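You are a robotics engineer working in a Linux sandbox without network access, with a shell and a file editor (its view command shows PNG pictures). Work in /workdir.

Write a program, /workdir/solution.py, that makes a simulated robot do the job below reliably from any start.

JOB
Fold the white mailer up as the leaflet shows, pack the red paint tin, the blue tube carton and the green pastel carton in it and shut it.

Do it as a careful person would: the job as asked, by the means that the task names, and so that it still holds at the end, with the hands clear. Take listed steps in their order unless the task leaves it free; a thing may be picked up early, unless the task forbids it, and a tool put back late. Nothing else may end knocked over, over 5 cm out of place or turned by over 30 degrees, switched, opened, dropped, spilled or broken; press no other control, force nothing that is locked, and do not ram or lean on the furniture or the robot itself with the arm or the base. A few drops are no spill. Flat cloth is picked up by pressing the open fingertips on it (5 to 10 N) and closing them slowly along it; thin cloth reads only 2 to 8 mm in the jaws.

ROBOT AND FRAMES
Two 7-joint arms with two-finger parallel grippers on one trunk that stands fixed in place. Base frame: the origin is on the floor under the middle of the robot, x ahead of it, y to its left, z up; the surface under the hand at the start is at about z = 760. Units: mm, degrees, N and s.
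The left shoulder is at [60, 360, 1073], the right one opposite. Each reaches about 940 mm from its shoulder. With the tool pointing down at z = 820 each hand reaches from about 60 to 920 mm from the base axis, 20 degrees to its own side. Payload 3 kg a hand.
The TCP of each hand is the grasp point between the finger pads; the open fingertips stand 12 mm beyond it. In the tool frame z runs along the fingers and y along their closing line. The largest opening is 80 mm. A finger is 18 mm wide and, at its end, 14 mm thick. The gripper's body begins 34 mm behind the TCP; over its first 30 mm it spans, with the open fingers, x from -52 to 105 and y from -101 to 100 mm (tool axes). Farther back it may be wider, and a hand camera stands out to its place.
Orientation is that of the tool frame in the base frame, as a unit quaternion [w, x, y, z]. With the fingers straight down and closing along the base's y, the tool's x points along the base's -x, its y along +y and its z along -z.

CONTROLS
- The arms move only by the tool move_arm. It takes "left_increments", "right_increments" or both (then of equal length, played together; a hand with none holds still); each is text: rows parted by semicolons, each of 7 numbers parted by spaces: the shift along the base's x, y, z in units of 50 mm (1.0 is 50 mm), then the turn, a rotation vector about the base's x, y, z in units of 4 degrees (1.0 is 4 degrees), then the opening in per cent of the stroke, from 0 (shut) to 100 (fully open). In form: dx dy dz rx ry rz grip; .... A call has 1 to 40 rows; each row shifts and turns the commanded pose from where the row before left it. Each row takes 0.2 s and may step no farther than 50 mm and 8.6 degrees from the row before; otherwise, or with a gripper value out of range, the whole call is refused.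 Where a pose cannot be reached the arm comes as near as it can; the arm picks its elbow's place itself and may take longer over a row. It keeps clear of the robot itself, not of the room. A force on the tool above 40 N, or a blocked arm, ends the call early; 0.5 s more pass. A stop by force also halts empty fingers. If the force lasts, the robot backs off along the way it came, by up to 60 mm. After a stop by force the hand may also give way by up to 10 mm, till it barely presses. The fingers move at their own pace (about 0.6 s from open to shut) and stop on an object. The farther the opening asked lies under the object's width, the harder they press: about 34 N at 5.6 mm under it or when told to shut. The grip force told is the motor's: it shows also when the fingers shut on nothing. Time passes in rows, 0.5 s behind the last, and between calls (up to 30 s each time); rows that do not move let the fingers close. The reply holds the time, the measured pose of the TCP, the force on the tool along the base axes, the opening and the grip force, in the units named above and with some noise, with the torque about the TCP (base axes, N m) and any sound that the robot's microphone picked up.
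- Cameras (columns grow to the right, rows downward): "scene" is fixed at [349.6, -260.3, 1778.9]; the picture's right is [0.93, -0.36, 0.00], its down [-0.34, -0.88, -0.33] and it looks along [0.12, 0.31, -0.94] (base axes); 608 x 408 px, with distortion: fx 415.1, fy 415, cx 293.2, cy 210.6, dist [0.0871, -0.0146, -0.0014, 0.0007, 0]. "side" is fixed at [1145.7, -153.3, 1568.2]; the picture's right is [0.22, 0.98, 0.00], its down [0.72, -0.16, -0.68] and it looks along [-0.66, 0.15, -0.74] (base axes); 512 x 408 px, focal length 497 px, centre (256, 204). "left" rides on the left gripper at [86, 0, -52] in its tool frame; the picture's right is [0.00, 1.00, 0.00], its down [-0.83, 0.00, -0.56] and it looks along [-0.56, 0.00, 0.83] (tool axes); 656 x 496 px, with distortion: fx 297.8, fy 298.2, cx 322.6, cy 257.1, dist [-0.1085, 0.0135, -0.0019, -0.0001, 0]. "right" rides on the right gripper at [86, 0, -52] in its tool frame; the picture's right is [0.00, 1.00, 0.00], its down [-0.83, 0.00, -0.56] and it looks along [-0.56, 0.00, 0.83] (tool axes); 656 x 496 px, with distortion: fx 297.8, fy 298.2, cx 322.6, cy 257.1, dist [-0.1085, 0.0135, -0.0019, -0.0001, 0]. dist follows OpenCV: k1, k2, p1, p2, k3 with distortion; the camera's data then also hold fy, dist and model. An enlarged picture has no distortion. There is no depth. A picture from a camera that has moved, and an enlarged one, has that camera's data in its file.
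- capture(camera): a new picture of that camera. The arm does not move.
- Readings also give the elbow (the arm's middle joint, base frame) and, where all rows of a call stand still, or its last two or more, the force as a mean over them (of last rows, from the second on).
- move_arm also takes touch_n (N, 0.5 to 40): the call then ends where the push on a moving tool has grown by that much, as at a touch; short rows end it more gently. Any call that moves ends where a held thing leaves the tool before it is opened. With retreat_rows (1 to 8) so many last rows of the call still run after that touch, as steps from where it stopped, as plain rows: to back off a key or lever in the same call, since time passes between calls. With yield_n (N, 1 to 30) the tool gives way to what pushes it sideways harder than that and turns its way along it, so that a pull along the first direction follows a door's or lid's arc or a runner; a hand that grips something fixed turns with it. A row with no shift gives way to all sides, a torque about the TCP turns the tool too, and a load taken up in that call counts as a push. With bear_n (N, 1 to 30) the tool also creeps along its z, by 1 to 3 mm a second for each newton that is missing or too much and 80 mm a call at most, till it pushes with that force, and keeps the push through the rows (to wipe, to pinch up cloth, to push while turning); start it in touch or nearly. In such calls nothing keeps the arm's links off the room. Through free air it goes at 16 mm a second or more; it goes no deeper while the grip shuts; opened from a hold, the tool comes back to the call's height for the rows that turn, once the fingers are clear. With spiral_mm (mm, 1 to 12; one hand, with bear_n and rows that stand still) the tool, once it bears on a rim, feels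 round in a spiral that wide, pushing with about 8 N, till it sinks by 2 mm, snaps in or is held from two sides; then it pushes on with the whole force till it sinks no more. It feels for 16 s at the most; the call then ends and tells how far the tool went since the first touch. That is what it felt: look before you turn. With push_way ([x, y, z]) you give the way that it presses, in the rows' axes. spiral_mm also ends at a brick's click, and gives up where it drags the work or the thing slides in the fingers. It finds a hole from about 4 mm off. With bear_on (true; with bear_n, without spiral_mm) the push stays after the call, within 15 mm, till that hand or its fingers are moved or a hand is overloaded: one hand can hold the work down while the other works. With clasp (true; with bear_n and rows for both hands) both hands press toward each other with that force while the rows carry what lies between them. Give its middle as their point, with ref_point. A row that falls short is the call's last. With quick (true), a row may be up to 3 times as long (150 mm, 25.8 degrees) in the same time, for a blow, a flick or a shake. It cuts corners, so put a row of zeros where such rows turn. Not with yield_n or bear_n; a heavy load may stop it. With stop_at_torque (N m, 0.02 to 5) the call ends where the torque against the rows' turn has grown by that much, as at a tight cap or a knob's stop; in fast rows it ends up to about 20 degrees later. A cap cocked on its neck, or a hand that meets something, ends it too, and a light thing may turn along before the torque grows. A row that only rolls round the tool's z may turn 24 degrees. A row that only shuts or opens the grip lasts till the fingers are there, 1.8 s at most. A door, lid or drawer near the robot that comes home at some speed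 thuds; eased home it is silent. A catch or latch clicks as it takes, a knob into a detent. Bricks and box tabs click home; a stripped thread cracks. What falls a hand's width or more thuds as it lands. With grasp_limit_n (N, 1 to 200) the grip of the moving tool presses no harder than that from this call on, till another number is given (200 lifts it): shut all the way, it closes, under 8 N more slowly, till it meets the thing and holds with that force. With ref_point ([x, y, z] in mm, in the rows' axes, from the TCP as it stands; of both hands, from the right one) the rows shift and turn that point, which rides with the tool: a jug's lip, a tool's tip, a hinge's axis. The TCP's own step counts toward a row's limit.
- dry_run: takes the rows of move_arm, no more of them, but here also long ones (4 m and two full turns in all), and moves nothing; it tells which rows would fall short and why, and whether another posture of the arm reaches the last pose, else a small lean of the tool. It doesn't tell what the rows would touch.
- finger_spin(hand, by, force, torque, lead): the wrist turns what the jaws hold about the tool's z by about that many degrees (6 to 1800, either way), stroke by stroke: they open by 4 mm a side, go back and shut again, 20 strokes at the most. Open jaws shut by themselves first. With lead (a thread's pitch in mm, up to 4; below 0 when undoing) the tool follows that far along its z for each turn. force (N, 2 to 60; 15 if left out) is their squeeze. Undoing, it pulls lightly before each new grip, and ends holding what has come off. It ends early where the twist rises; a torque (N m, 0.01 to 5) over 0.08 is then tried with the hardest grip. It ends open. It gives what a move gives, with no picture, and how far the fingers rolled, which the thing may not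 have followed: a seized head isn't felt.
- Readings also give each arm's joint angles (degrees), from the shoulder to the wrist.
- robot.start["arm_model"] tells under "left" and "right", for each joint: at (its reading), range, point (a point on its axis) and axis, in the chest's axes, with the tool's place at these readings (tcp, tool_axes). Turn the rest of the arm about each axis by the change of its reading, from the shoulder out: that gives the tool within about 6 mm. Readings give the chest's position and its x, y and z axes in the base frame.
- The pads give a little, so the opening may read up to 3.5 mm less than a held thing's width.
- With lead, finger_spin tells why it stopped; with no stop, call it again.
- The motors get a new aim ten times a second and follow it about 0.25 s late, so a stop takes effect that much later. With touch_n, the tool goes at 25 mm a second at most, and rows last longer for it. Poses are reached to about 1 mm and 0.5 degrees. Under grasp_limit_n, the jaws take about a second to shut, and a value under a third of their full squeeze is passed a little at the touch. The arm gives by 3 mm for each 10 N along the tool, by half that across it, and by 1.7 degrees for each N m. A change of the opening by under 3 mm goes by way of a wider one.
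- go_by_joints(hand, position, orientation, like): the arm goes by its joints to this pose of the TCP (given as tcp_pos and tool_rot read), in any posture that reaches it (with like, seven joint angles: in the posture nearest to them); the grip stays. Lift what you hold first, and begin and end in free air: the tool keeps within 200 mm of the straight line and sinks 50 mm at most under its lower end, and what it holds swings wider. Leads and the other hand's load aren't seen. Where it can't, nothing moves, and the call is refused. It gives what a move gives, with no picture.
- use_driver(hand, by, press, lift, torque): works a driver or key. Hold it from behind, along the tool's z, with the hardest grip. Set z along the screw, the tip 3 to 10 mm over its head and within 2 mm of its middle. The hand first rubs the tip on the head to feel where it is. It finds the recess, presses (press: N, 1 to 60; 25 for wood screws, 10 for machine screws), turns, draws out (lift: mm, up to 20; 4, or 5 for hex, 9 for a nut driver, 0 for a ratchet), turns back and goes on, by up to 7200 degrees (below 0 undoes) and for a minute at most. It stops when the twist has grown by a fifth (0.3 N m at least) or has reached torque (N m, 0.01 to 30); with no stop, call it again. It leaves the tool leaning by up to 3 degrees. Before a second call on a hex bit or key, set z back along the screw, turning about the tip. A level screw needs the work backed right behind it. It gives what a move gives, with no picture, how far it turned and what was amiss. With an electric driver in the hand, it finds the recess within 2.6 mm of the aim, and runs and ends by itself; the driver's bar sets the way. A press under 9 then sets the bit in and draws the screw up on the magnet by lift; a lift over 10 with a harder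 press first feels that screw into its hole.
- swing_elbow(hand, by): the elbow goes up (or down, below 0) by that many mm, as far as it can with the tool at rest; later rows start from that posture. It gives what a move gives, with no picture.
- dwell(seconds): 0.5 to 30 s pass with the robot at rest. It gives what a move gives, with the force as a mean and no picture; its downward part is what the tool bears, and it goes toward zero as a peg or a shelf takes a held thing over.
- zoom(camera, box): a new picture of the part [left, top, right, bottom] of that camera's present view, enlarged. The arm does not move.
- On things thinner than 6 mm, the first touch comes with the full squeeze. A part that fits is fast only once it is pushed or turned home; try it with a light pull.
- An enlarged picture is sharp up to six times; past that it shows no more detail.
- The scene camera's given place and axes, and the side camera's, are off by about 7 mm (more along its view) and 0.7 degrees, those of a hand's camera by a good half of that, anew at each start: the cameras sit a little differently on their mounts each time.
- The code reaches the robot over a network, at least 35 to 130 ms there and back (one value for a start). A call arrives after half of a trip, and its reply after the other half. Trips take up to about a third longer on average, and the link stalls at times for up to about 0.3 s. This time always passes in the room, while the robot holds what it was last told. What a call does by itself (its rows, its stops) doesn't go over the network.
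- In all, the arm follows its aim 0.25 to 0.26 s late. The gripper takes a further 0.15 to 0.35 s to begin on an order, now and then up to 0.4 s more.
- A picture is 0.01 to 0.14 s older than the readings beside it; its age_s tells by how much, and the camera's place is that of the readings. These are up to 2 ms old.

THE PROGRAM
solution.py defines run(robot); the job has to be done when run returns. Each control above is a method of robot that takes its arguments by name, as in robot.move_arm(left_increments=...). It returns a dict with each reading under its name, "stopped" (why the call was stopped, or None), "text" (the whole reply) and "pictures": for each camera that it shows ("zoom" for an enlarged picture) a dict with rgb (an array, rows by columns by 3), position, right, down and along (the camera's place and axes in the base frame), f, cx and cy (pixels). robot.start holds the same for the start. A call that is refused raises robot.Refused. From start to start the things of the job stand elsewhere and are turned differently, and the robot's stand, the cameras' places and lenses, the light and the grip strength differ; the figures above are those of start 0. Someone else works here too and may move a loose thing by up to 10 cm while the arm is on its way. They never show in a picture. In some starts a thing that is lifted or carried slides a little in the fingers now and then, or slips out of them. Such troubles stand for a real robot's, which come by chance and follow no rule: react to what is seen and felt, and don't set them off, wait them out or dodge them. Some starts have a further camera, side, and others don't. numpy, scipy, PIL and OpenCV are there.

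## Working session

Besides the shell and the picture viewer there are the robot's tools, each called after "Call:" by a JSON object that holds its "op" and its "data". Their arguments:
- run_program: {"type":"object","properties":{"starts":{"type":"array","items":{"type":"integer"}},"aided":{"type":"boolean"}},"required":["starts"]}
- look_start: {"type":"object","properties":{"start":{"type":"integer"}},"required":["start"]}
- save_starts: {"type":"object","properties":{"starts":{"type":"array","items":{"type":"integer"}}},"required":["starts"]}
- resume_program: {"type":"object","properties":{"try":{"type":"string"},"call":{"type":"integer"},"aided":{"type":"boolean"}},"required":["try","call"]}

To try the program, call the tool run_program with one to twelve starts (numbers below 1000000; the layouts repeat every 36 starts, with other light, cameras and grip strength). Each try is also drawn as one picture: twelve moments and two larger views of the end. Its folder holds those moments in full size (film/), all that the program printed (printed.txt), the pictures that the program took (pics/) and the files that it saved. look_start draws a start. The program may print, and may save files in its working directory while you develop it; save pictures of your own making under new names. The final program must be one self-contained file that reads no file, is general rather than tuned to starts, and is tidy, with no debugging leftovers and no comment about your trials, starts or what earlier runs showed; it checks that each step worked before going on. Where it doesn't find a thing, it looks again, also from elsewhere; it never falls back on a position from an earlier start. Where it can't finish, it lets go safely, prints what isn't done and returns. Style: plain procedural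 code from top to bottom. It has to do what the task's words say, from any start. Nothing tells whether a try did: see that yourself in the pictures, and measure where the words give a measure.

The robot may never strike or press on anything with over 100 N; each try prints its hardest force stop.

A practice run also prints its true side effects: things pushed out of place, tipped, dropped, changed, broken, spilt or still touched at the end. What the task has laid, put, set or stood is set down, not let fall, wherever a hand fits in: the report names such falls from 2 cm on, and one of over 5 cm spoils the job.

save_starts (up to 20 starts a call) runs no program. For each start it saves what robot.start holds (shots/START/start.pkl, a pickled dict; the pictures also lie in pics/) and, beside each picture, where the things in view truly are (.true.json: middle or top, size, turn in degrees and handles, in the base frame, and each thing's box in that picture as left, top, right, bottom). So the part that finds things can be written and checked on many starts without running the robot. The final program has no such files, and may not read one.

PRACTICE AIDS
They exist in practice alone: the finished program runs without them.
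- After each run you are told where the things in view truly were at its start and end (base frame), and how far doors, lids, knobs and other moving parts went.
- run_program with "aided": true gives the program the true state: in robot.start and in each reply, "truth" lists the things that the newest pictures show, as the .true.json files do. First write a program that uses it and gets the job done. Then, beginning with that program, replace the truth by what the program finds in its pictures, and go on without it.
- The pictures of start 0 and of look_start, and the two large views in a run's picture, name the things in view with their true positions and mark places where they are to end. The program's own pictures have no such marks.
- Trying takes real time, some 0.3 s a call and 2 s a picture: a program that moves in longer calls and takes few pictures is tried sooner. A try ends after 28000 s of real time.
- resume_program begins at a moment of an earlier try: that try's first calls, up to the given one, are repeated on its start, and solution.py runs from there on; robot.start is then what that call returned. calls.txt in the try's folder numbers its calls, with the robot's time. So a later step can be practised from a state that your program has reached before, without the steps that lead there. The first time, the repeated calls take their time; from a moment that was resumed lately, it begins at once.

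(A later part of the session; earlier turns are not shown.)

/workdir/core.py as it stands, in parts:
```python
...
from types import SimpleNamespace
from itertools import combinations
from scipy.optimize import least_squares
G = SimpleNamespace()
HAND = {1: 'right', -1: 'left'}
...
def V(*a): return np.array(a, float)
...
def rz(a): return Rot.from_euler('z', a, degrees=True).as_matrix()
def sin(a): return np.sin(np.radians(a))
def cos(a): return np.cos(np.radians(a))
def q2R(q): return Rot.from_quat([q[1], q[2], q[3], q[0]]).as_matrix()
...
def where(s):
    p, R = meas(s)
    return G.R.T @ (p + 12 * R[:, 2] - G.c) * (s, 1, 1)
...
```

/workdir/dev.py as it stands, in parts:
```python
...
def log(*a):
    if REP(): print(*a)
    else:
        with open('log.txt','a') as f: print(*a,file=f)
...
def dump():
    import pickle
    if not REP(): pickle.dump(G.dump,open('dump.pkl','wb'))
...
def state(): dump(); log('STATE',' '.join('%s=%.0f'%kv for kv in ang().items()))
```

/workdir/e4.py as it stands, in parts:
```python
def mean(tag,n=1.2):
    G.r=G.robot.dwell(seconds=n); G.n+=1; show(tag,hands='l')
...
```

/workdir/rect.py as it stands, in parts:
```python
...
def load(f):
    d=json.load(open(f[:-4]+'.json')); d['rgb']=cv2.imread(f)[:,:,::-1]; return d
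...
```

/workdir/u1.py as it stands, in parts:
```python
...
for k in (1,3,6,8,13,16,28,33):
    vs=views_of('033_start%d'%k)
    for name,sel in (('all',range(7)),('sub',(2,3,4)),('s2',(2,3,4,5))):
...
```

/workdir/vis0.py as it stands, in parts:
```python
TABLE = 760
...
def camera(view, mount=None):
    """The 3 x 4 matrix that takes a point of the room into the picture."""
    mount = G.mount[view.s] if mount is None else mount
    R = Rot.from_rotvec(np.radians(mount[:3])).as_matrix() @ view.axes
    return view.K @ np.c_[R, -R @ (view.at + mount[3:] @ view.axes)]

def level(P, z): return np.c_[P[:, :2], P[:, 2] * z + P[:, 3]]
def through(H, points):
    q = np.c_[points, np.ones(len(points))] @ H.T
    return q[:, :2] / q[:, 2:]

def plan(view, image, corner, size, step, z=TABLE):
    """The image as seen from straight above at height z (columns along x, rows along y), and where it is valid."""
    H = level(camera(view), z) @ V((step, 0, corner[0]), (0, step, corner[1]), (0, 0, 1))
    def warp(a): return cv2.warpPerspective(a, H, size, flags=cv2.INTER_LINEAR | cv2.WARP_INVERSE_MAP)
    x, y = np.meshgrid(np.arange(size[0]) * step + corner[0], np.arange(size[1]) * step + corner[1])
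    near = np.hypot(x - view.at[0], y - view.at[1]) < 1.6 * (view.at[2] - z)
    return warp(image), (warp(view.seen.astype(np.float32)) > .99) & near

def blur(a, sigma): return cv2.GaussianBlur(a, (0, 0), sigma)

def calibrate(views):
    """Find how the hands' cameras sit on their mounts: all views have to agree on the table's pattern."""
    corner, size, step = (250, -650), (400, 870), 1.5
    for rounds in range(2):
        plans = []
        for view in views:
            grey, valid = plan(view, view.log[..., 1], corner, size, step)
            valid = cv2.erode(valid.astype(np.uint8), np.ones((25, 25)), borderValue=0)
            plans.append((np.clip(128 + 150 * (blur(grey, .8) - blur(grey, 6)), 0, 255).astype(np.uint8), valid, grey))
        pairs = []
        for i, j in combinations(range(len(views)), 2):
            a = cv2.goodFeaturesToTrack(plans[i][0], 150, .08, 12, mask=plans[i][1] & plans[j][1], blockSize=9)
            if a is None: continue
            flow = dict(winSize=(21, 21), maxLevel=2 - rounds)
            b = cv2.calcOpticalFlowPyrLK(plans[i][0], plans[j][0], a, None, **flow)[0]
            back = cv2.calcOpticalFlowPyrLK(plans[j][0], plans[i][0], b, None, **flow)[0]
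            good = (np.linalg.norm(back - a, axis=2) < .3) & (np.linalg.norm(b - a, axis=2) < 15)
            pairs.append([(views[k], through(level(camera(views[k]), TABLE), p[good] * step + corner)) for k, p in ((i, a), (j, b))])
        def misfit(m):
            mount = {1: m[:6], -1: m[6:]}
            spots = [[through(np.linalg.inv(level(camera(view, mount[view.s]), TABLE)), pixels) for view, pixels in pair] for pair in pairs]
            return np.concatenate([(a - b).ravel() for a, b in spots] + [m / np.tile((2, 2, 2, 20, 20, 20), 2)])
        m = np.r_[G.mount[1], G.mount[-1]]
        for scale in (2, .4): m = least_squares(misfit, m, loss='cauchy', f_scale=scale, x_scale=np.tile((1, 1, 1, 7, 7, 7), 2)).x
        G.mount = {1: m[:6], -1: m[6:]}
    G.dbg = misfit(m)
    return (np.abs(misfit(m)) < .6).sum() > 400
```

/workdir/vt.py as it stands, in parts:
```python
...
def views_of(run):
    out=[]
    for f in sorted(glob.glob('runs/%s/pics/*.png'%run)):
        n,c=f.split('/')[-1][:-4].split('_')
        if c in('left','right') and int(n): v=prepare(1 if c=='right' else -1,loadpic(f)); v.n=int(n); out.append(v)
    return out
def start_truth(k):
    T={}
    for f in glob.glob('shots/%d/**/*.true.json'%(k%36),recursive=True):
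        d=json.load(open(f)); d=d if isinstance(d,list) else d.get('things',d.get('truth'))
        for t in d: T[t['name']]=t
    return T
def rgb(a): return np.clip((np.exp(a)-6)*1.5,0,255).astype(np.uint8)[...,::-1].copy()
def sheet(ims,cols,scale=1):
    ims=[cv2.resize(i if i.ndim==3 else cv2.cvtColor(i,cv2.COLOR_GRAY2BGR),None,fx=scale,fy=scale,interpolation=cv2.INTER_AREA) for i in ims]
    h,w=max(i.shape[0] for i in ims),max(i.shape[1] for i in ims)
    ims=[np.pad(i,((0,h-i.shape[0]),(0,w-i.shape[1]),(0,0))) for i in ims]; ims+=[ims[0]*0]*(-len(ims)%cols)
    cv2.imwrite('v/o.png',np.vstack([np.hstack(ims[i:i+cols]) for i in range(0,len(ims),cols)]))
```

```bash
cd /workdir; sed -i 's/    G.dbg = misfit(m)/    G.dbg = misfit(m); G.pairs = pairs/' vis0.py; cat > u2.py <<'E'
exec(open('vt.py').read())
np.set_printoptions(precision=2)
for k in (3,6):
    vs=views_of('033_start%d'%k); G.mount={1:np.zeros(6),-1:np.zeros(6)}; calibrate(vs); pairs=G.pairs
    def spots(view,px,m,extra):
        K=view.K; n=(px-K[:2,2])/K[0,0]; r=(n**2).sum(1,keepdims=True)
        n=n*(1+extra[0]/100+extra[1]/100*r+extra[4]/100*r*r)+extra[2:4]/300
        return n*K[0,0]+K[:2,2]
    for mode in ('none','f','fk','fkc','z','pose'):
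        def mis(m):
            mount={1:m[:6],-1:m[6:12]}; ex={1:m[12:17].copy(),-1:m[17:22].copy()}
            for e in ex.values():
                e*= {'none':0,'f':V(1,0,0,0,0),'fk':V(1,1,0,0,1),'fkc':1,'z':0,'pose':0}[mode]
            out=[]
            for pair in pairs:
                ab=[]
                for v,px in pair:
                    p=through(np.linalg.inv(level(camera(v,mount[v.s]),TABLE+(m[22] if mode=='z' else 0))),spots(v,px,m,ex[v.s]))
                    if mode=='pose': i=[id(u) for u in vs].index(id(v)); p=p+m[23+2*i:25+2*i]
                    ab.append(p)
                out.append((ab[0]-ab[1]).ravel())
            return np.concatenate(out+[m/30])
        m=least_squares(mis,np.r_[G.mount[1],G.mount[-1],np.zeros(11+(28 if mode=='pose' else 0))],loss='cauchy',f_scale=.4,max_nfev=25).x
        print(k,mode,'%.2f'%np.median(abs(mis(m))),m[:12],m[12:23] if mode!='pose' else np.round(m[23:],1))
E
python3 u2.py
```

```text
3 none 0.58 [ 0.47 -0.3   0.07  0.05 -1.18  4.52 -0.27 -0.5   0.25  0.45 -2.2  -5.19] [0. 0. 0. 0. 0. 0. 0. 0. 0. 0. 0.]
3 f 0.58 [ 0.47 -0.3   0.07  0.04 -1.2   4.94 -0.31 -0.48  0.26  0.58 -2.01 -3.1 ] [0.11 0.   0.   0.   0.   0.5  0.   0.   0.   0.   0.  ]
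3 fk 0.57 [ 0.49 -0.31  0.07  0.01 -1.31  4.94 -0.33 -0.48  0.26  0.56 -1.82 -3.26] [ 0.11 -0.01 -0.    0.   -0.01  0.64 -0.69  0.    0.    0.45  0.  ]
3 fkc 0.52 [ 0.09 -0.16  0.06 -1.51 -0.35  5.31 -0.64 -0.52  0.27  1.45 -1.96 -1.5 ] [ 0.18 -0.53  1.99  1.43  0.16  1.   -0.64 -0.84  1.78  0.39  0.  ]
3 z 0.57 [  0.42  -0.3    0.07   0.14 -23.36  38.19  -0.25  -0.48   0.23   0.36 -25.13  28.41] [  0.     0.     0.     0.     0.     0.     0.     0.     0.     0.   -40.45]
3 pose 0.28 [   0.45    1.69   -2.65  -43.13   24.34   24.09   -0.37    1.39   -2.42   -7.11 -124.73  -87.99] [ -20.     1.5  179.5 -109.7   48.3   46.5  155.3  109.7   -0.3   42.8  218.8    2.    10.2   39.1  207.5    1.6  -13.8  -41.5   77.3 -162.7    9.7  -62.3
   -4.4 -144.6  -22.6  -13.4  150.1 -135.2]
6 none 0.47 [ 0.05 -0.29  0.29 -2.59  1.56 -5.18  0.17  0.08 -0.01  3.   -3.43 -0.18] [0. 0. 0. 0. 0. 0. 0. 0. 0. 0. 0.]
6 f 0.47 [ 0.08 -0.3   0.3  -2.65  1.44 -6.66  0.17  0.08 -0.01  3.03 -3.41 -0.31] [-0.36  0.    0.    0.    0.   -0.04  0.    0.    0.    0.    0.  ]
6 fk 0.46 [ 0.07 -0.3   0.3  -2.67  1.56 -6.81  0.16  0.08 -0.    3.03 -3.34 -0.39] [-0.43  0.31 -0.    0.   -0.29 -0.04  0.01  0.    0.   -0.04  0.  ]
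6 fkc 0.45 [-0.08 -0.2   0.26 -4.    1.11 -3.84  0.08  0.09 -0.02  3.16 -3.27  0.01] [ 0.19  0.22  1.55  0.96 -0.12  0.06 -0.06 -0.11  0.41 -0.    0.  ]
6 z 0.47 [ 0.06 -0.29  0.29 -2.58  4.21 -9.06  0.17  0.08 -0.01  3.   -0.81 -4.09] [0.  0.  0.  0.  0.  0.  0.  0.  0.  0.  4.7]
6 pose 0.29 [  0.1    4.8   -7.    64.82  -8.78 -10.75   0.11   5.03  -7.38  53.95  -2.77   0.77] [ -2.3   3.3   2.3  -1.9 -95.9  -6.7  71.6   3.9 -48.1 -10.9  41.7  -6.1 -20.7 -19.1  13.2  -7.8   2.5  44.9  -8.4  24.1 -53.2  94.5  25.9  66.7   3.3  16.5
  -3.8   6.5]
```

```bash
cd /workdir; cat > u3.py <<'E'
exec(open('vt.py').read())
D=pickle.load(open('runs/033_start3/dump.pkl','rb')); vs=views_of('033_start3')
np.set_printoptions(precision=2)
for v in vs[:8]:
    d=[d for d in D if d['n']<v.n][-1]; h=HAND[v.s]; p=V(*d[h+'_tcp_pos'])+q2R(d[h+'_tool_rot'])@V(86,0,-52); print(v.n,v.at-p,end=' ')
ims=[]
for k in (1,3,6,8,13,16,28,33):
    v=views_of('033_start%d'%k)[6+k%2]; L=blur(v.log,.8)
    b=(L[...,0]+L[...,1])/2-L[...,2]
    ims+=[np.clip(128+b*350,0,255).astype(np.uint8)[30:460,50:700]*v.seen[30:460,50:700]]
    print(k,np.histogram(b[v.seen>0],np.arange(-.2,.61,.05))[0]//1000)
sheet(ims,3,.75)
E
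python3 u3.py
```

```text
8 [-2.15 -1.17 -0.01] 9 [  14.02   37.03 -139.6 ] 11 [-1.48 -0.45 -0.26] 12 [ 60.51 -56.94   1.42] 15 [ -30.62 -181.     -0.19] 16 [-31.19 179.71  -0.76] 18 [-109.2   194.05   -0.64] 19 [-105.12 -199.23   -0.42] 1 [  0   0   1   1 100  28  66  47  27  14   7   4   3   3   1   1]
3 [ 0  0  0  0  0 65 22 43 49 33 22 28 19 11  9  3]
6 [ 0  0  0  0  0 29 48 27 52 31 22 22 35 17 14  7]
8 [ 0  0  0  0 35 32 38 49 34 24 26 32 16 13  6  1]
13 [ 0  0  0  0 49 21 56 34 26 23 42 30 14  6  2  1]
16 [ 0  1  0  0  2  5 52 57 54 65 31 14  8  5  4  2]
28 [ 0  0  0  2 26 84 45 62 37 16 11  9  6  4  2  1]
33 [ 0  0  0  1  7 88 49 54 43 28 14 13  5  2  2  0]
```

View /workdir/v/o.png

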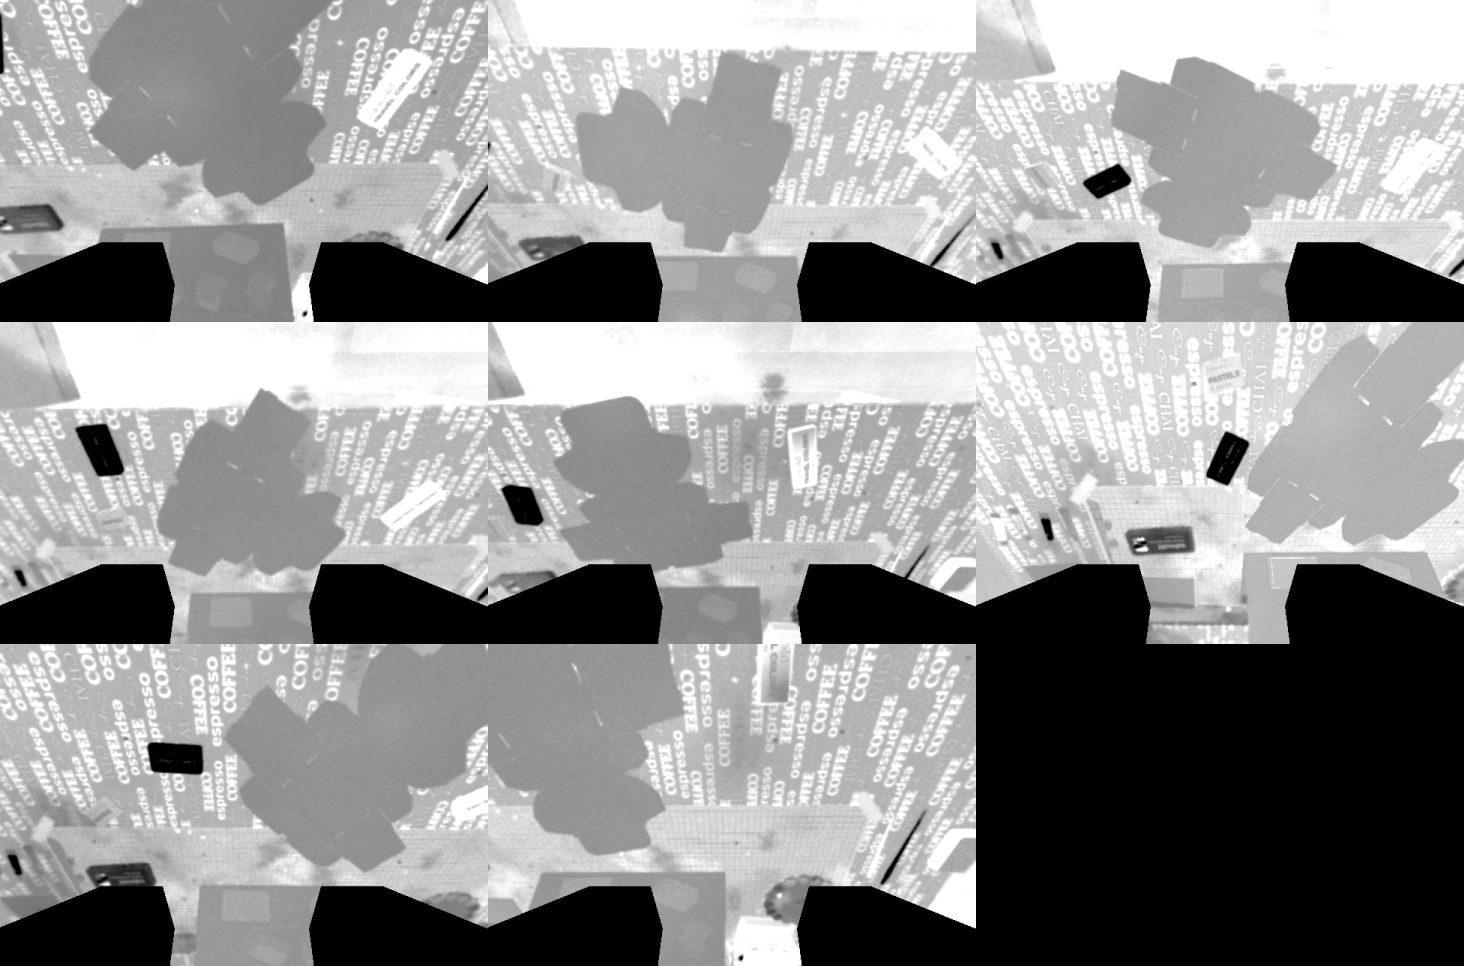

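```bash
cd /workdir; cat > vis1.py <<'E'
ITEMS = {'red paint tin': (110, 44, 18), 'blue tube carton': (82, 42, 17), 'green pastel carton': (52, 40, 17)}
# The blank's panels: parent, the crease (axis and place), and the outline on the side of +x.
PANELS = {
    'floor': (None, 'y', 0, [(88, -54), (88, 54)]),
    'front': ('floor', 'y', -54, [(85, -112.5), (85, -54)]),
    'back': ('floor', 'y', 54, [(85, 54), (85, 113)]),
    'lid': ('back', 'y', 113, [(77.5, 113), (77.5, 217.5)]),
    'flap': ('lid', 'y', 217.5, [(72.8, 217.5), (72.8, 249), (70, 259), (62, 267.5), (51, 270.5)]),
    'front ear': ('front', 'x', 85, [(85, -57.3), (134.3, -57.3), (134.3, -94.5), (109.5, -109), (85, -110.5)]),
    'back ear': ('back', 'x', 85, [(85, 57.3), (134.3, 57.3), (134.3, 94.5), (109.5, 109), (85, 110.5)]),
    'wing': ('lid', 'x', 77, [(77, 210.5), (127, 193), (127, 160), (115, 141), (102, 126), (85, 116.5), (77, 115.5)]),
    'outer': ('floor', 'x', 88.2, [(88.2, -55.3), (147.3, -55.3), (147.3, 55.3), (88.2, 55.3)]),
    'top': ('outer', 'x', 147.3, [(147.3, -51), (154.2, -51), (154.2, 51), (147.3, 51)]),
    'inner': ('top', 'x', 154.2, [(154.2, -48), (210.3, -48), (212, -38), (212, 38), (210.3, 48), (154.2, 48)])}

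def mailer_solids(state):
    """The panels as slabs in the mailer's frame; state holds their angles, under name or (name, side)."""
    solids, frames = [], {}
    for name, (parent, axis, at, outline) in PANELS.items():
        for s in (1, -1) if axis == 'x' else (0,):
            a = state.get((name, s) if s else name, 0); c, n = cos(a), sin(a) * np.sign(at)
            turn = V((c, 0, -n * s), (0, 1, 0), (n * s, 0, c)) if s else V((1, 0, 0), (0, c, -n), (0, n, c))
            crease = V(s * at, 0, 1.5) if s else V(0, at, 1.5)
            R, t = frames.get((parent, s)) or frames.get((parent, 0)) or (np.eye(3), np.zeros(3))
            R, t = frames[name, s] = R @ turn, t + R @ (crease - turn @ crease)
            solids.append(V(*[(k * x, y, z) for x, y in outline for k in ((s,) if s else (1, -1)) for z in (0, 3)]) @ R.T + t)
    return solids

def item_solids(name): return lambda state: [V(*product((-.5, .5), (-.5, .5), (0, 1))) * ITEMS[name]]

def placed(model, state):
    R, t = rz(state['yaw']), V(state['x'], state['y'], state.get('z', TABLE))
    return [points @ R.T + t for points in model(state)]

def silhouette(P, solids, shape):
    mask = np.zeros(shape, np.float32)
    for points in solids:
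        cv2.fillConvexPoly(mask, cv2.convexHull((16 * through(P, points)).astype(np.int32)), 1, shift=4)
    return mask

def ramp(a, low, high): return np.clip((a - low) / (high - low), 0, 1).astype(np.float32)

def card(view):
    """How much each pixel looks like the white card, which is less yellow than the table and all on it."""
    r, g, b = cv2.split(blur(view.log, .7)); yellow = (r + g) / 2 - b
    flat, valid = plan(view, np.dstack([yellow, g, r - g]), (G.edge - 20, -500), (140, 330), 3)
    smooth = blur(np.abs(flat - blur(flat, 2)).max(2), 2) < .02
    pick = valid & smooth & (flat[..., 1] > np.percentile(flat[valid, 1], 40))
    white, _, tint = np.median(flat[pick], 0) if pick.sum() > 100 else (G.white[view.s])
    G.white[view.s] = white, _, tint
    return ramp(np.abs(yellow - white), .08, .03) * ramp(np.abs(r - g - tint), .2, .1)

def colour(name):
    def evidence(view):
        r, g, b = cv2.split(blur(view.log, .7))
        return ramp({'red': r - np.maximum(g, b) - .25, 'blue': b - np.maximum(r, g), 'green': g - np.maximum(r, b) + .08}[name.split()[0]], .15, .35)
    return evidence

def contrast(image, seen, sigma):
    seen = seen.astype(np.float32)
    return (image - blur(image * seen, sigma) / (blur(seen, sigma) + 1e-3)) * seen

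def search(views, maps, model, state, yaws, reach, step):
    """The best place and turn of the model within reach (along x and y) of the state's place."""
    size = max(np.abs(points).max() for points in model(state)) * 1.2 + 20
    n = int(size / step); m = [int(r / step) for r in reach]; place = V(state['x'], state['y'])
    flats = [contrast(*plan(view, image, place - V(*m) * step - n * step, (2 * (n + m[0]) + 1, 2 * (n + m[1]) + 1), step), 20 / step) for view, image in zip(views, maps)]
    frame = V((step, 0, place[0] - n * step), (0, step, place[1] - n * step), (0, 0, 1))
    cameras = [np.linalg.inv(level(camera(view), TABLE) @ frame) @ camera(view) for view in views]
    best = []
    for yaw in yaws:
        solids = placed(model, {**state, 'yaw': yaw})
        score = sum(cv2.matchTemplate(flat, silhouette(P, solids, (2 * n + 1,) * 2), cv2.TM_CCORR) for flat, P in zip(flats, cameras))
        j, i = np.unravel_index(score.argmax(), score.shape)
        best.append((score.max(), place[0] + (i - m[0]) * step, place[1] + (j - m[1]) * step, yaw))
    return {**state, **dict(zip(('x', 'y', 'yaw'), max(best)[1:]))}

def refine(views, maps, model, state, steps):
    """Fit the model's outline to the pictures, varying each value in steps from the given size down."""
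    cameras = [camera(view) for view in views]
    for sigma, scales in ((8, (1, .5)), (2.5, (.25, .12, .06))):
        flats = [contrast(image, view.seen, sigma) for view, image in zip(views, maps)]
        def score(state):
            solids = placed(model, state)
            return sum(float(silhouette(P, solids, flat.shape).ravel() @ flat.ravel()) for P, flat in zip(cameras, flats))
        best = score(state)
        for scale in scales:
            for sweep in range(8):
                before = best
                for key, way in product(steps, (1, -1)):
                    trial = {**state, key: state[key] + way * scale * steps[key]}
                    value = score(trial)
                    if value > best: best, state = value, trial
                if best == before: break
    return state

def agreement(views, maps, model, state):
    """How much more the inside of the model's outline looks like the thing than the outside does (up to 1)."""
    inner, outer = [], []
    for view, image in zip(views, maps):
        mask = silhouette(camera(view), placed(model, state), image.shape)
        rings = [cv2.erode(mask, np.ones((k, k))) for k in (9, 3)] + [cv2.dilate(mask, np.ones((k, k))) for k in (3, 9)]
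        inner += list(image[(rings[1] > rings[0]) & (view.seen > 0)]); outer += list(image[(rings[3] > rings[2]) & (view.seen > 0)])
    return np.mean(inner) - np.mean(outer) if min(len(inner), len(outer)) > 100 else 0

def table_edge(views):
    """The x of the table's front edge: the long line where the dark floor gives way to the bright cloth."""
    steps = []
    for view in views:
        grey, valid = plan(view, view.log[..., 1], (240, -550), (160, 550), 2)
        steps.append(np.where(valid[:, 4:] & valid[:, :-4], np.clip(grey[:, 4:] - grey[:, :-4], -.5, .5), np.nan))
    steps = np.vstack(steps)
    return 244 + 2 * int(np.argmax(blur(np.nansum(steps, 0) / (np.isfinite(steps).sum(0) + 200), 1)))
E
sed -i 's/^from itertools import combinations/from itertools import combinations, product/' core.py
sed -i '/^ITEMS = /d' st3.py
cat > u4.py <<'E'
exec(open('vt.py').read())
np.set_printoptions(precision=2); ims=[]
for k in (1,3,6,8,13,16,28,33):
    vs=views_of('033_start%d'%k); T=start_truth(k); vs=[vs[2*i+j] for i in (0,2,3,4,5) for j in (0,1)]
    G.mount={1:np.zeros(6),-1:np.zeros(6)}; t=time.time(); calibrate(vs); G.edge=table_edge(vs); G.white={1:(0,0,0),-1:(0,0,0)}
    use=vs[2:8]; maps=[card(v) for v in use]
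    st=search(use,maps,mailer_solids,dict(x=G.edge+200,y=0,yaw=0),range(-180,180,4),(200,350),4); t1=time.time()
    st=refine(use,maps,mailer_solids,st,dict(x=4,y=4,yaw=1.5)); m=T['white mailer']
    o='%d edge %d M(%.1f %.1f %.1f) q%.2f t%.0f+%.0f'%(k,G.edge,st['x']-m['centre'][0],st['y']-m['centre'][1],(st['yaw']-m['yaw']+180)%360-180,agreement(use,maps,mailer_solids,st),t1-t,time.time()-t1)
    ims.append((maps[2+k%2]*200+40*use[2+k%2].seen).astype(np.uint8))
    for n in ITEMS:
        maps=[colour(n)(v) for v in use]; model=item_solids(n)
        st=search(use,maps,model,dict(x=G.edge+190,y=0,yaw=0),range(-90,90,10),(200,660),3)
        st=refine(use,maps,model,st,dict(x=4,y=4,yaw=5)); m=T.get(n)
        o+=' %s(%.1f %.1f %.1f) q%.2f'%(n[0],st['x']-m['centre'][0],st['y']-m['centre'][1],(st['yaw']-m['yaw']+90)%180-90,agreement(use,maps,model,st))
    print(o,'t%.0f'%(time.time()-t))
sheet(ims,4,.5)
E
python3 u4.py
```

```text
1 edge 322 M(0.5 1.0 -0.1) q0.84 t3+0 r(0.0 0.2 -0.8) q0.74 b(-0.5 0.5 0.8) q0.97 g(-1.0 1.2 2.4) q0.97 t3
3 edge 420 M(1.5 -1.2 -0.3) q0.90 t3+0 r(3.0 2.8 2.5) q0.83 b(-1.2 -2.0 -1.0) q0.93 g(-0.7 -2.0 -1.3) q0.97 t4
6 edge 468 M(0.5 -1.0 -0.5) q0.95 t3+0 r(1.2 -1.2 0.0) q0.86 b(0.0 -2.0 0.2) q0.91 g(-0.5 -2.5 67.3) q0.61 t4
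8 edge 470 M(3.0 -1.0 0.1) q0.92 t2+0 r(4.0 0.5 2.0) q0.85 b(2.0 -3.0 -0.2) q0.96 g(2.2 -2.2 0.1) q0.96 t3
13 edge 470 M(1.5 -1.3 -0.2) q0.93 t3+0 r(-1.0 0.0 0.1) q0.70 b(-1.2 -2.0 0.3) q0.92 g(-1.0 -1.8 0.5) q0.93 t3
16 edge 322 M(1.5 0.5 -0.4) q0.87 t3+0 r(1.5 1.8 -1.7) q0.82 b(3.0 0.2 -1.0) q0.71 g(0.0 0.7 -0.5) q0.86 t3
28 edge 372 M(1.0 0.2 0.2) q0.90 t3+0 r(1.2 -1.0 1.3) q0.87 b(1.2 0.0 1.4) q0.94 g(1.0 0.8 0.4) q0.94 t3
33 edge 322 M(0.0 1.0 0.1) q0.91 t3+0 r(-1.5 2.0 0.5) q0.71 b(1.2 2.0 0.5) q0.97 g(343.0 1111.2 0.2) q0.52 t3
```

View /workdir/v/o.png

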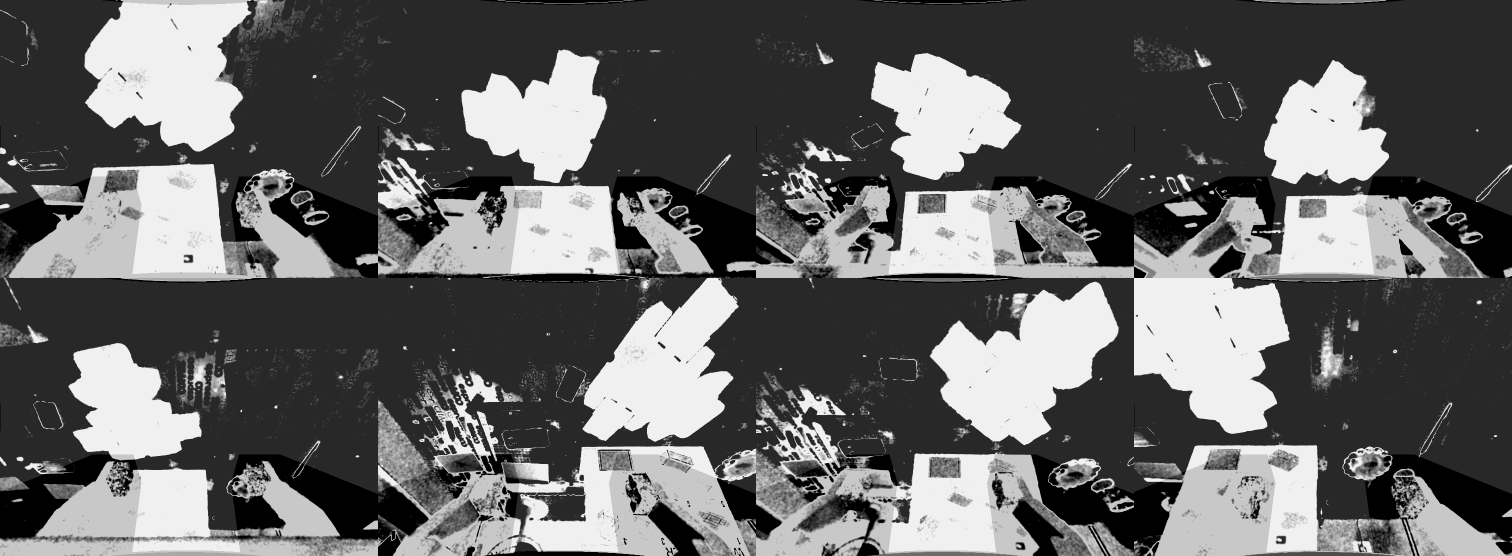

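```bash
cd /workdir; cat > u5.py <<'E'
exec(open('vt.py').read())
np.set_printoptions(precision=2); ims=[]
for k in (3,8,16,6):
    al=views_of('033_start%d'%k); T=start_truth(k); m=T['white mailer']
    for sel in ((0,2,3,4,5),range(7)):
        vs=[al[2*i+j] for i in sel for j in (0,1)]
        G.mount={1:np.zeros(6),-1:np.zeros(6)}; calibrate(vs); G.edge=table_edge(vs); G.white={1:(0,0,0),-1:(0,0,0)}
        o='%d '%k
        for i,v in enumerate(al):
            if i in (2,3): continue
            maps=[card(v)]; st=refine([v],maps,mailer_solids,dict(x=m['centre'][0],y=m['centre'][1],yaw=m['yaw']),dict(x=3,y=3,yaw=1))
            o+=' %d%s(%.1f %.1f)'%(i//2,'rl'[i%2],st['x']-m['centre'][0],st['y']-m['centre'][1])
        print(o)
E
python3 u5.py
```

```text
3  0r(-0.8 2.2) 0l(0.9 -1.5) 2r(0.9 1.5) 2l(2.1 -2.2) 3r(0.0 1.3) 3l(1.9 -1.7) 4r(0.9 0.0) 4l(2.1 -1.5) 5r(0.7 1.5) 5l(1.9 -2.6) 6r(0.8 2.2) 6l(1.5 -1.9)
3  0r(-0.8 2.2) 0l(0.8 -0.8) 2r(1.5 0.8) 2l(1.5 -1.9) 3r(0.4 1.1) 3l(1.1 -1.5) 4r(0.2 -0.2) 4l(2.2 -1.3) 5r(0.0 1.5) 5l(2.2 -2.2) 6r(0.0 2.2) 6l(1.5 -1.5)
8  0r(0.9 0.6) 0l(2.2 -2.8) 2r(3.0 0.0) 2l(3.0 -2.6) 3r(2.8 -1.3) 3l(2.4 -0.8) 4r(3.2 -1.1) 4l(2.4 -2.8) 5r(-0.6 0.0) 5l(2.6 -1.9) 6r(0.8 0.0) 6l(2.8 -3.6)
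8  0r(1.7 0.0) 0l(4.5 -3.0) 2r(3.0 0.2) 2l(3.0 -2.6) 3r(2.6 -1.3) 3l(2.4 -0.8) 4r(3.0 -0.8) 4l(2.2 -2.8) 5r(0.0 0.2) 5l(2.2 -1.9) 6r(2.4 -0.9) 6l(3.0 -3.8)
16  0r(1.5 4.3) 0l(0.6 -0.4) 2r(2.0 4.3) 2l(1.7 -0.8) 3r(0.6 1.7) 3l(0.9 0.2) 4r(2.1 3.2) 4l(1.9 -0.4) 5r(-0.2 4.5) 5l(1.9 -0.8) 6r(1.1 2.6) 6l(1.5 0.0)
16  0r(1.9 4.5) 0l(0.8 -0.2) 2r(1.9 4.1) 2l(2.2 -1.1) 3r(1.1 2.1) 3l(0.9 0.2) 4r(1.9 3.4) 4l(1.3 -0.2) 5r(0.8 3.8) 5l(1.9 -0.8) 6r(1.1 2.6) 6l(1.3 0.0)
6  0r(-1.1 0.0) 0l(0.8 -5.4) 2r(-0.2 -0.8) 2l(1.1 -3.9) 3r(-0.4 -0.8) 3l(0.4 -2.3) 4r(0.6 -0.4) 4l(0.4 -3.6) 5r(-1.1 -1.5) 5l(0.0 -3.0) 6r(0.2 -0.8) 6l(0.0 -6.0)
6  0r(-0.8 0.0) 0l(1.1 -5.1) 2r(0.0 -0.8) 2l(1.7 -3.8) 3r(-0.2 -0.8) 3l(0.9 -1.9) 4r(0.6 -0.2) 4l(0.4 -2.6) 5r(-1.7 -1.3) 5l(0.0 -2.6) 6r(0.4 -0.2) 6l(-0.8 -4.5)
```

```bash
cd /workdir; cat > u6.py <<'E'
exec(open('vt.py').read())
al=views_of('033_start16'); G.mount={1:np.zeros(6),-1:np.zeros(6)}; calibrate(al); G.edge=322; G.white={}
v=al[1]; m=start_truth(16)['white mailer']; st=dict(x=m['centre'][0],y=m['centre'][1],yaw=m['yaw'])
a=rgb(v.log); c=(card(v)*255).astype(np.uint8); 
q=through(camera(v),[(*m['centre'][:2],763)])[0].astype(int); print(q)
box=np.s_[q[1]-190:q[1]+0,q[0]-200:q[0]+30]
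big=lambda i:cv2.resize(i[box],None,fx=3,fy=3,interpolation=cv2.INTER_CUBIC)
sheet([big(a),big(c)],2)
E
python3 u6.py
```

```text
[266 340]
```

View /workdir/v/o.png

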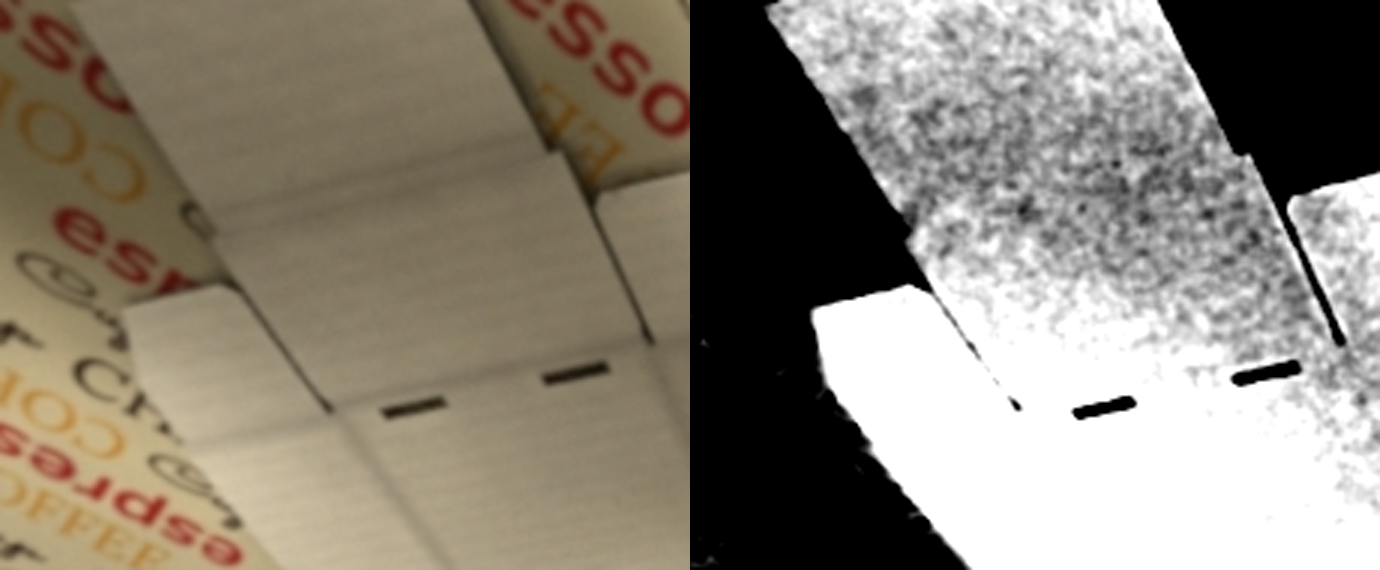

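```bash
cd /workdir; cat > u7.py <<'E'
import sys,glob,pickle,numpy as np
for f in sorted(glob.glob('runs/0[23]*/dump.pkl')):
    D=pickle.load(open(f,'rb')); last={}; o=[]
    for a,d in zip(D,D[1:]):
        for t in a.get('truth',[]): last[t['name']]=np.array(t['centre'])
        for t in d.get('truth',[]):
            n=t['name']
            if n in last and n in('red paint tin','blue tube carton','green pastel carton','white mailer'):
                p=np.array(t['centre']); dd=np.linalg.norm(p-last[n])
                if dd>8:
                    near=[min(np.linalg.norm(np.array(e[h+'_tcp_pos'])-last[n]) for h in('left','right')) for e in (a,d)]
                    w=[a[h+'_gripper_width'] for h in('left','right')]
                    if min(near)>(25 if n!='white mailer' else 1e9) and near[0]>25 or (n!='white mailer' and near[0]>25 and abs(p[2]-last[n][2])<2 and d['stopped'] is None and near[0]<200 and near[1]<60): o.append('%s#%d d%.0f near%.0f>%.0f t%.1f>%.1f'%(n[:3],d['n'],dd,*near,a['t'],d['t']))
            if d['stopped'] and 'left the tool' in d['stopped'] and t is d['truth'][0]: o.append('#%d LEFT %s'%(d['n'],d['tag']))
    print(f[5:-9],o[:8])
E
python3 u7.py; grep -l "left the tool" runs/*/log.txt runs/*/printed.txt 2>/dev/null; grep -h -B2 -A2 "left the tool" runs/0[012]*_start13/log.txt | cut -c1-220 | head -12
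```

```text
026_start0 []
runs/027_start1/log.txt
runs/032_start0/log.txtTraceback (most recent call last):
  File "/workdir/u7.py", line 5, in <module>
    for t in a.get('truth',[]): last[t['name']]=np.array(t['centre'])
                                                         ~^^^^^^^^^^
KeyError: 'centre'
```

```bash
cd /workdir; sed -i "s/for t in a.get('truth',\[\]): last\[t\['name'\]\]=np.array(t\['centre'\])/for t in a.get('truth',[]): last[t['name']]=np.array(t.get('centre',(0,0,0)))/" u7.py; python3 u7.py; grep -h -B2 -A1 "left the tool" runs/027_start1/log.txt | cut -c1-200 | head -8; ls -d runs/*start13; grep -h "STOP" runs/02*_start13/log.txt | grep -v touch | cut -c1-220 | head -5
```

```text
026_start0 []
027_start0 []
027_start1 ['red#7 d32 near134>20 t13.0>14.8', '#125 LEFT ']
027_start8 []
028_start0 ['blu#14 d61 near134>8 t26.0>27.6']
028_start8 []
029_start8 []
030_start8 []
031_start0 []
031_start8 ['red#201 d15 near112>111 t544.4>549.0', 'blu#201 d15 near107>106 t544.4>549.0', 'gre#201 d15 near101>100 t544.4>549.0', 'red#202 d48 near114>113 t549.0>554.1', 'blu#202 d50 near110>109 t549.0>554.1', 'gre#202 d50 near104>104 t549.0>554.1', 'red#211 d24 near111>90 t564.2>566.8', 'blu#211 d25 near96>75 t564.2>566.8']
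032_start0 ['#96 LEFT in', 'gre#99 d9 near100>255 t541.9>543.5']
033_start1 []
033_start13 []
033_start16 []
033_start28 []
033_start3 []
033_start33 []
033_start6 []
033_start8 []
#123 t293  (0 0 0)1/0 | liw=124 lwt=54 | l(84.8 -8.2 24.1) F(1.5 2.6 7.1) w8.9
#124 t294  (-8 -3 0)-1/0 | liw=114 lwt=37 | l(83.5 -8.4 24.9) F(-1.0 -0.6 0.8) STOP  row 1 (right hand): the force on the tool passed its limit at 40 N (the readings are from after the stop); the comm
#125 t295  (-20 -7 0)4/0 | fw=3 liw=100 lwt=46 | l(97.7 -7.9 38.0) F(0.6 -0.6 1.1) STOP  row 2 (left hand): the held thing left the tool; the commanded pose is now the measured one
#126 t297  (-27 -6 0)4/0 | lwt=33 | l(265.8 32.2 188.0) F(0.2 -0.4 0.0)
runs/017_start13
runs/018_start13
runs/019_start13
runs/023_start13
runs/024_start13
runs/033_start13
#4 t8 park (0 0 2)0/1 |  | r(-331.5 80.7 90.1) F(-0.1 0.7 0.0) STOP stopped in row 4 (right hand):
#59 t160  (-1 1 0)0/0 |  | r(-12.8 292.2 2.4) F(-0.2 -0.4 1.0) STOP stopped in row 3 (right hand):
#54 t130  (0 0 -1)0/0 |  | r(78.9 25.3 3.2) F(0.8 -0.4 1.0) STOP  row 3 (right hand): the force on the tool passed its limit at 40 N (the readings are from after the stop); the commanded pose is now the measured one
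#110 t298  (-9 3 0)1/0 | liw=3 lwt=32 | l(57.9 -5.6 41.1) F(0.7 -1.1 2.6) w20.1 STOP  row 8 (left hand): the force on the tool passed its limit at 40 N (the readings are from after the stop); the commanded pose is now th
#118 t315 side (-29 -20 0)-10/0 | lwt=68 | r(232.9 -6.3 17.2) F(-0.1 -0.0 1.7) w32.8 STOP  row 4 (right hand): the force on the tool passed its limit at 40 N (the readings are from after the stop); the commanded pose is 
```

```bash
cd /workdir; cat > u8.py <<'E'
import sys,glob,pickle,numpy as np
f=lambda v,d=1:'('+' '.join('%.*f'%(d,x) for x in v)+')'
D=pickle.load(open('runs/%s/dump.pkl'%sys.argv[1],'rb')); t=''
for d in D:
    t=d['tag'] or t
    for s in d['hands']:
        h='right' if s==1 else 'left'; M=np.array([s,1,1.])
        if h+'_mean force' in d and t in('be','fe','wing','B','F','flap','nudge') and not d['kw']: print(d['n'],t,h[0],f(d['R'].T@d[h+'_mean force']*M),'T'+f(d['R'].T@d[h+'_torque']*M*s*1000,0),'w%.0f'%d[h+'_gripper_width'],end=' | ')
print(); print([k for k in D[60].keys()])
E
python3 u8.py 031_start0; python3 u8.py 031_start8 | head -1;  python3 u8.py 032_start0 | head -1; python3 dv.py 032_start0 30 50 bw,lid,tf,llw,rlw p | cut -c1-100; grep -h "left the tool" runs/019_start13/log.txt runs/018_start13/log.txt | head -2
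```

```text
45 F l (1.3 -8.0 4.9) T(1 -40 -0) w0 | 64 B r (-0.6 -7.3 15.4) T(-59 -90 -40) w0 | 77 be r (0.3 -0.6 0.4) T(-0 -20 -20) w36 | 81 fe r (0.4 0.6 0.2) T(-30 -10 -40) w0 | 93 be l (0.5 -0.5 0.2) T(20 0 -50) w37 | 97 fe l (-0.0 0.8 0.3) T(0 -10 -0) w0 | 161 wing l (-0.6 0.4 1.2) T(32 28 -10) w20 | 172 wing r (0.3 0.1 -0.5) T(19 11 10) w20 | 176 flap r (0.3 0.4 0.3) T(27 52 90) w3 | 
['stopped', 'text', 't', 'left_tcp_pos', 'left_tool_rot', 'left_wrist_force', 'left_still pressing with', 'left_torque', 'left_gripper_width', 'left_finger_force', 'left_joint angles', 'left_elbow', 'right_tcp_pos', 'right_tool_rot', 'right_wrist_force', 'right_torque', 'right_gripper_width', 'right_finger_force', 'right_joint angles', 'right_elbow', "right joints allow a turn about the tool's z of", 'chest position', 'chest axes', 'truth', 'n', 'tag', 'c', 'R', 'cmd', 'hands', 'kw']
40 F l (0.8 -6.3 5.1) T(21 -30 20) w0 | 58 B r (-0.4 -7.6 14.5) T(-125 -75 -50) w0 | 71 be r (0.2 -0.4 0.5) T(-10 0 -20) w36 | 75 fe r (0.1 0.8 0.1) T(0 0 -20) w0 | 86 be l (0.3 -0.5 0.3) T(-10 10 -40) w36 | 90 fe l (0.5 0.6 0.2) T(-10 -10 20) w0 | 145 wing l (0.8 -0.7 0.2) T(-11 -9 20) w20 | 156 wing r (0.4 0.0 0.0) T(29 12 50) w20 | 160 flap r (0.1 0.1 -0.0) T(50 3 60) w3 | 
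30 wing l (0.5 -0.0 0.7) T(20 -20 -20) w20 | 41 wing r (0.7 -0.8 -0.2) T(-10 10 30) w20 | 45 flap r (-0.4 0.0 0.1) T(50 -20 60) w2 | 
30wing: - 4 - 153 - l(48 45 109) F(1 0 1) w20.3
31wing: 88 - - - - l(221 23 160) F(0 -1 0) w38.0
32wing: 88 - - - - l(246 -51 189) F(0 1 0) w38.0
33wing: 88 - - - - l(246 -51 188) F(0 0 0) w38.0
34wing: - - - 89 -0 r(200 -112 148) F(0 1 -1) w29.7
35wing: - - - 89 -0 r(255 -50 188) F(0 0 0) w29.7
36hold: 88 - - - - l(9 -52 39) F(0 0 0) w2.8
37hold: 88 - - - - l(9 -52 39) F(1 0 5) w2.8
38hold: 88 - - - - l(9 -52 39) F(2 -2 12) w2.8
39wing: 88 - - - -0 r(114 104 98) F(1 0 0) w38.0
41wing: - 4 - - 155 r(48 45 109) F(1 0 0) w19.8
42wing: 89 - - - - r(221 24 161) F(1 0 0) w38.0
43wing: 89 - - - - r(253 -53 188) F(1 0 0) w38.0
44wing: 89 - - - - r(252 -51 188) F(0 0 0) w38.0
45flap: 89 2 -0 - 89 r(24 50 195) F(0 0 0) w2.5
47flap: 90 -56 61 - 89 r(25 140 147) F(-2 -1 -1) w2.6
48flap: 90 - - - - r(168 61 220) F(1 0 0) w29.6
49flap: 90 - - - - r(256 -51 188) F(1 -1 -1) w29.6
50flap: - - - 89 89 l(199 -113 146) F(-1 0 -1) w29.7
```

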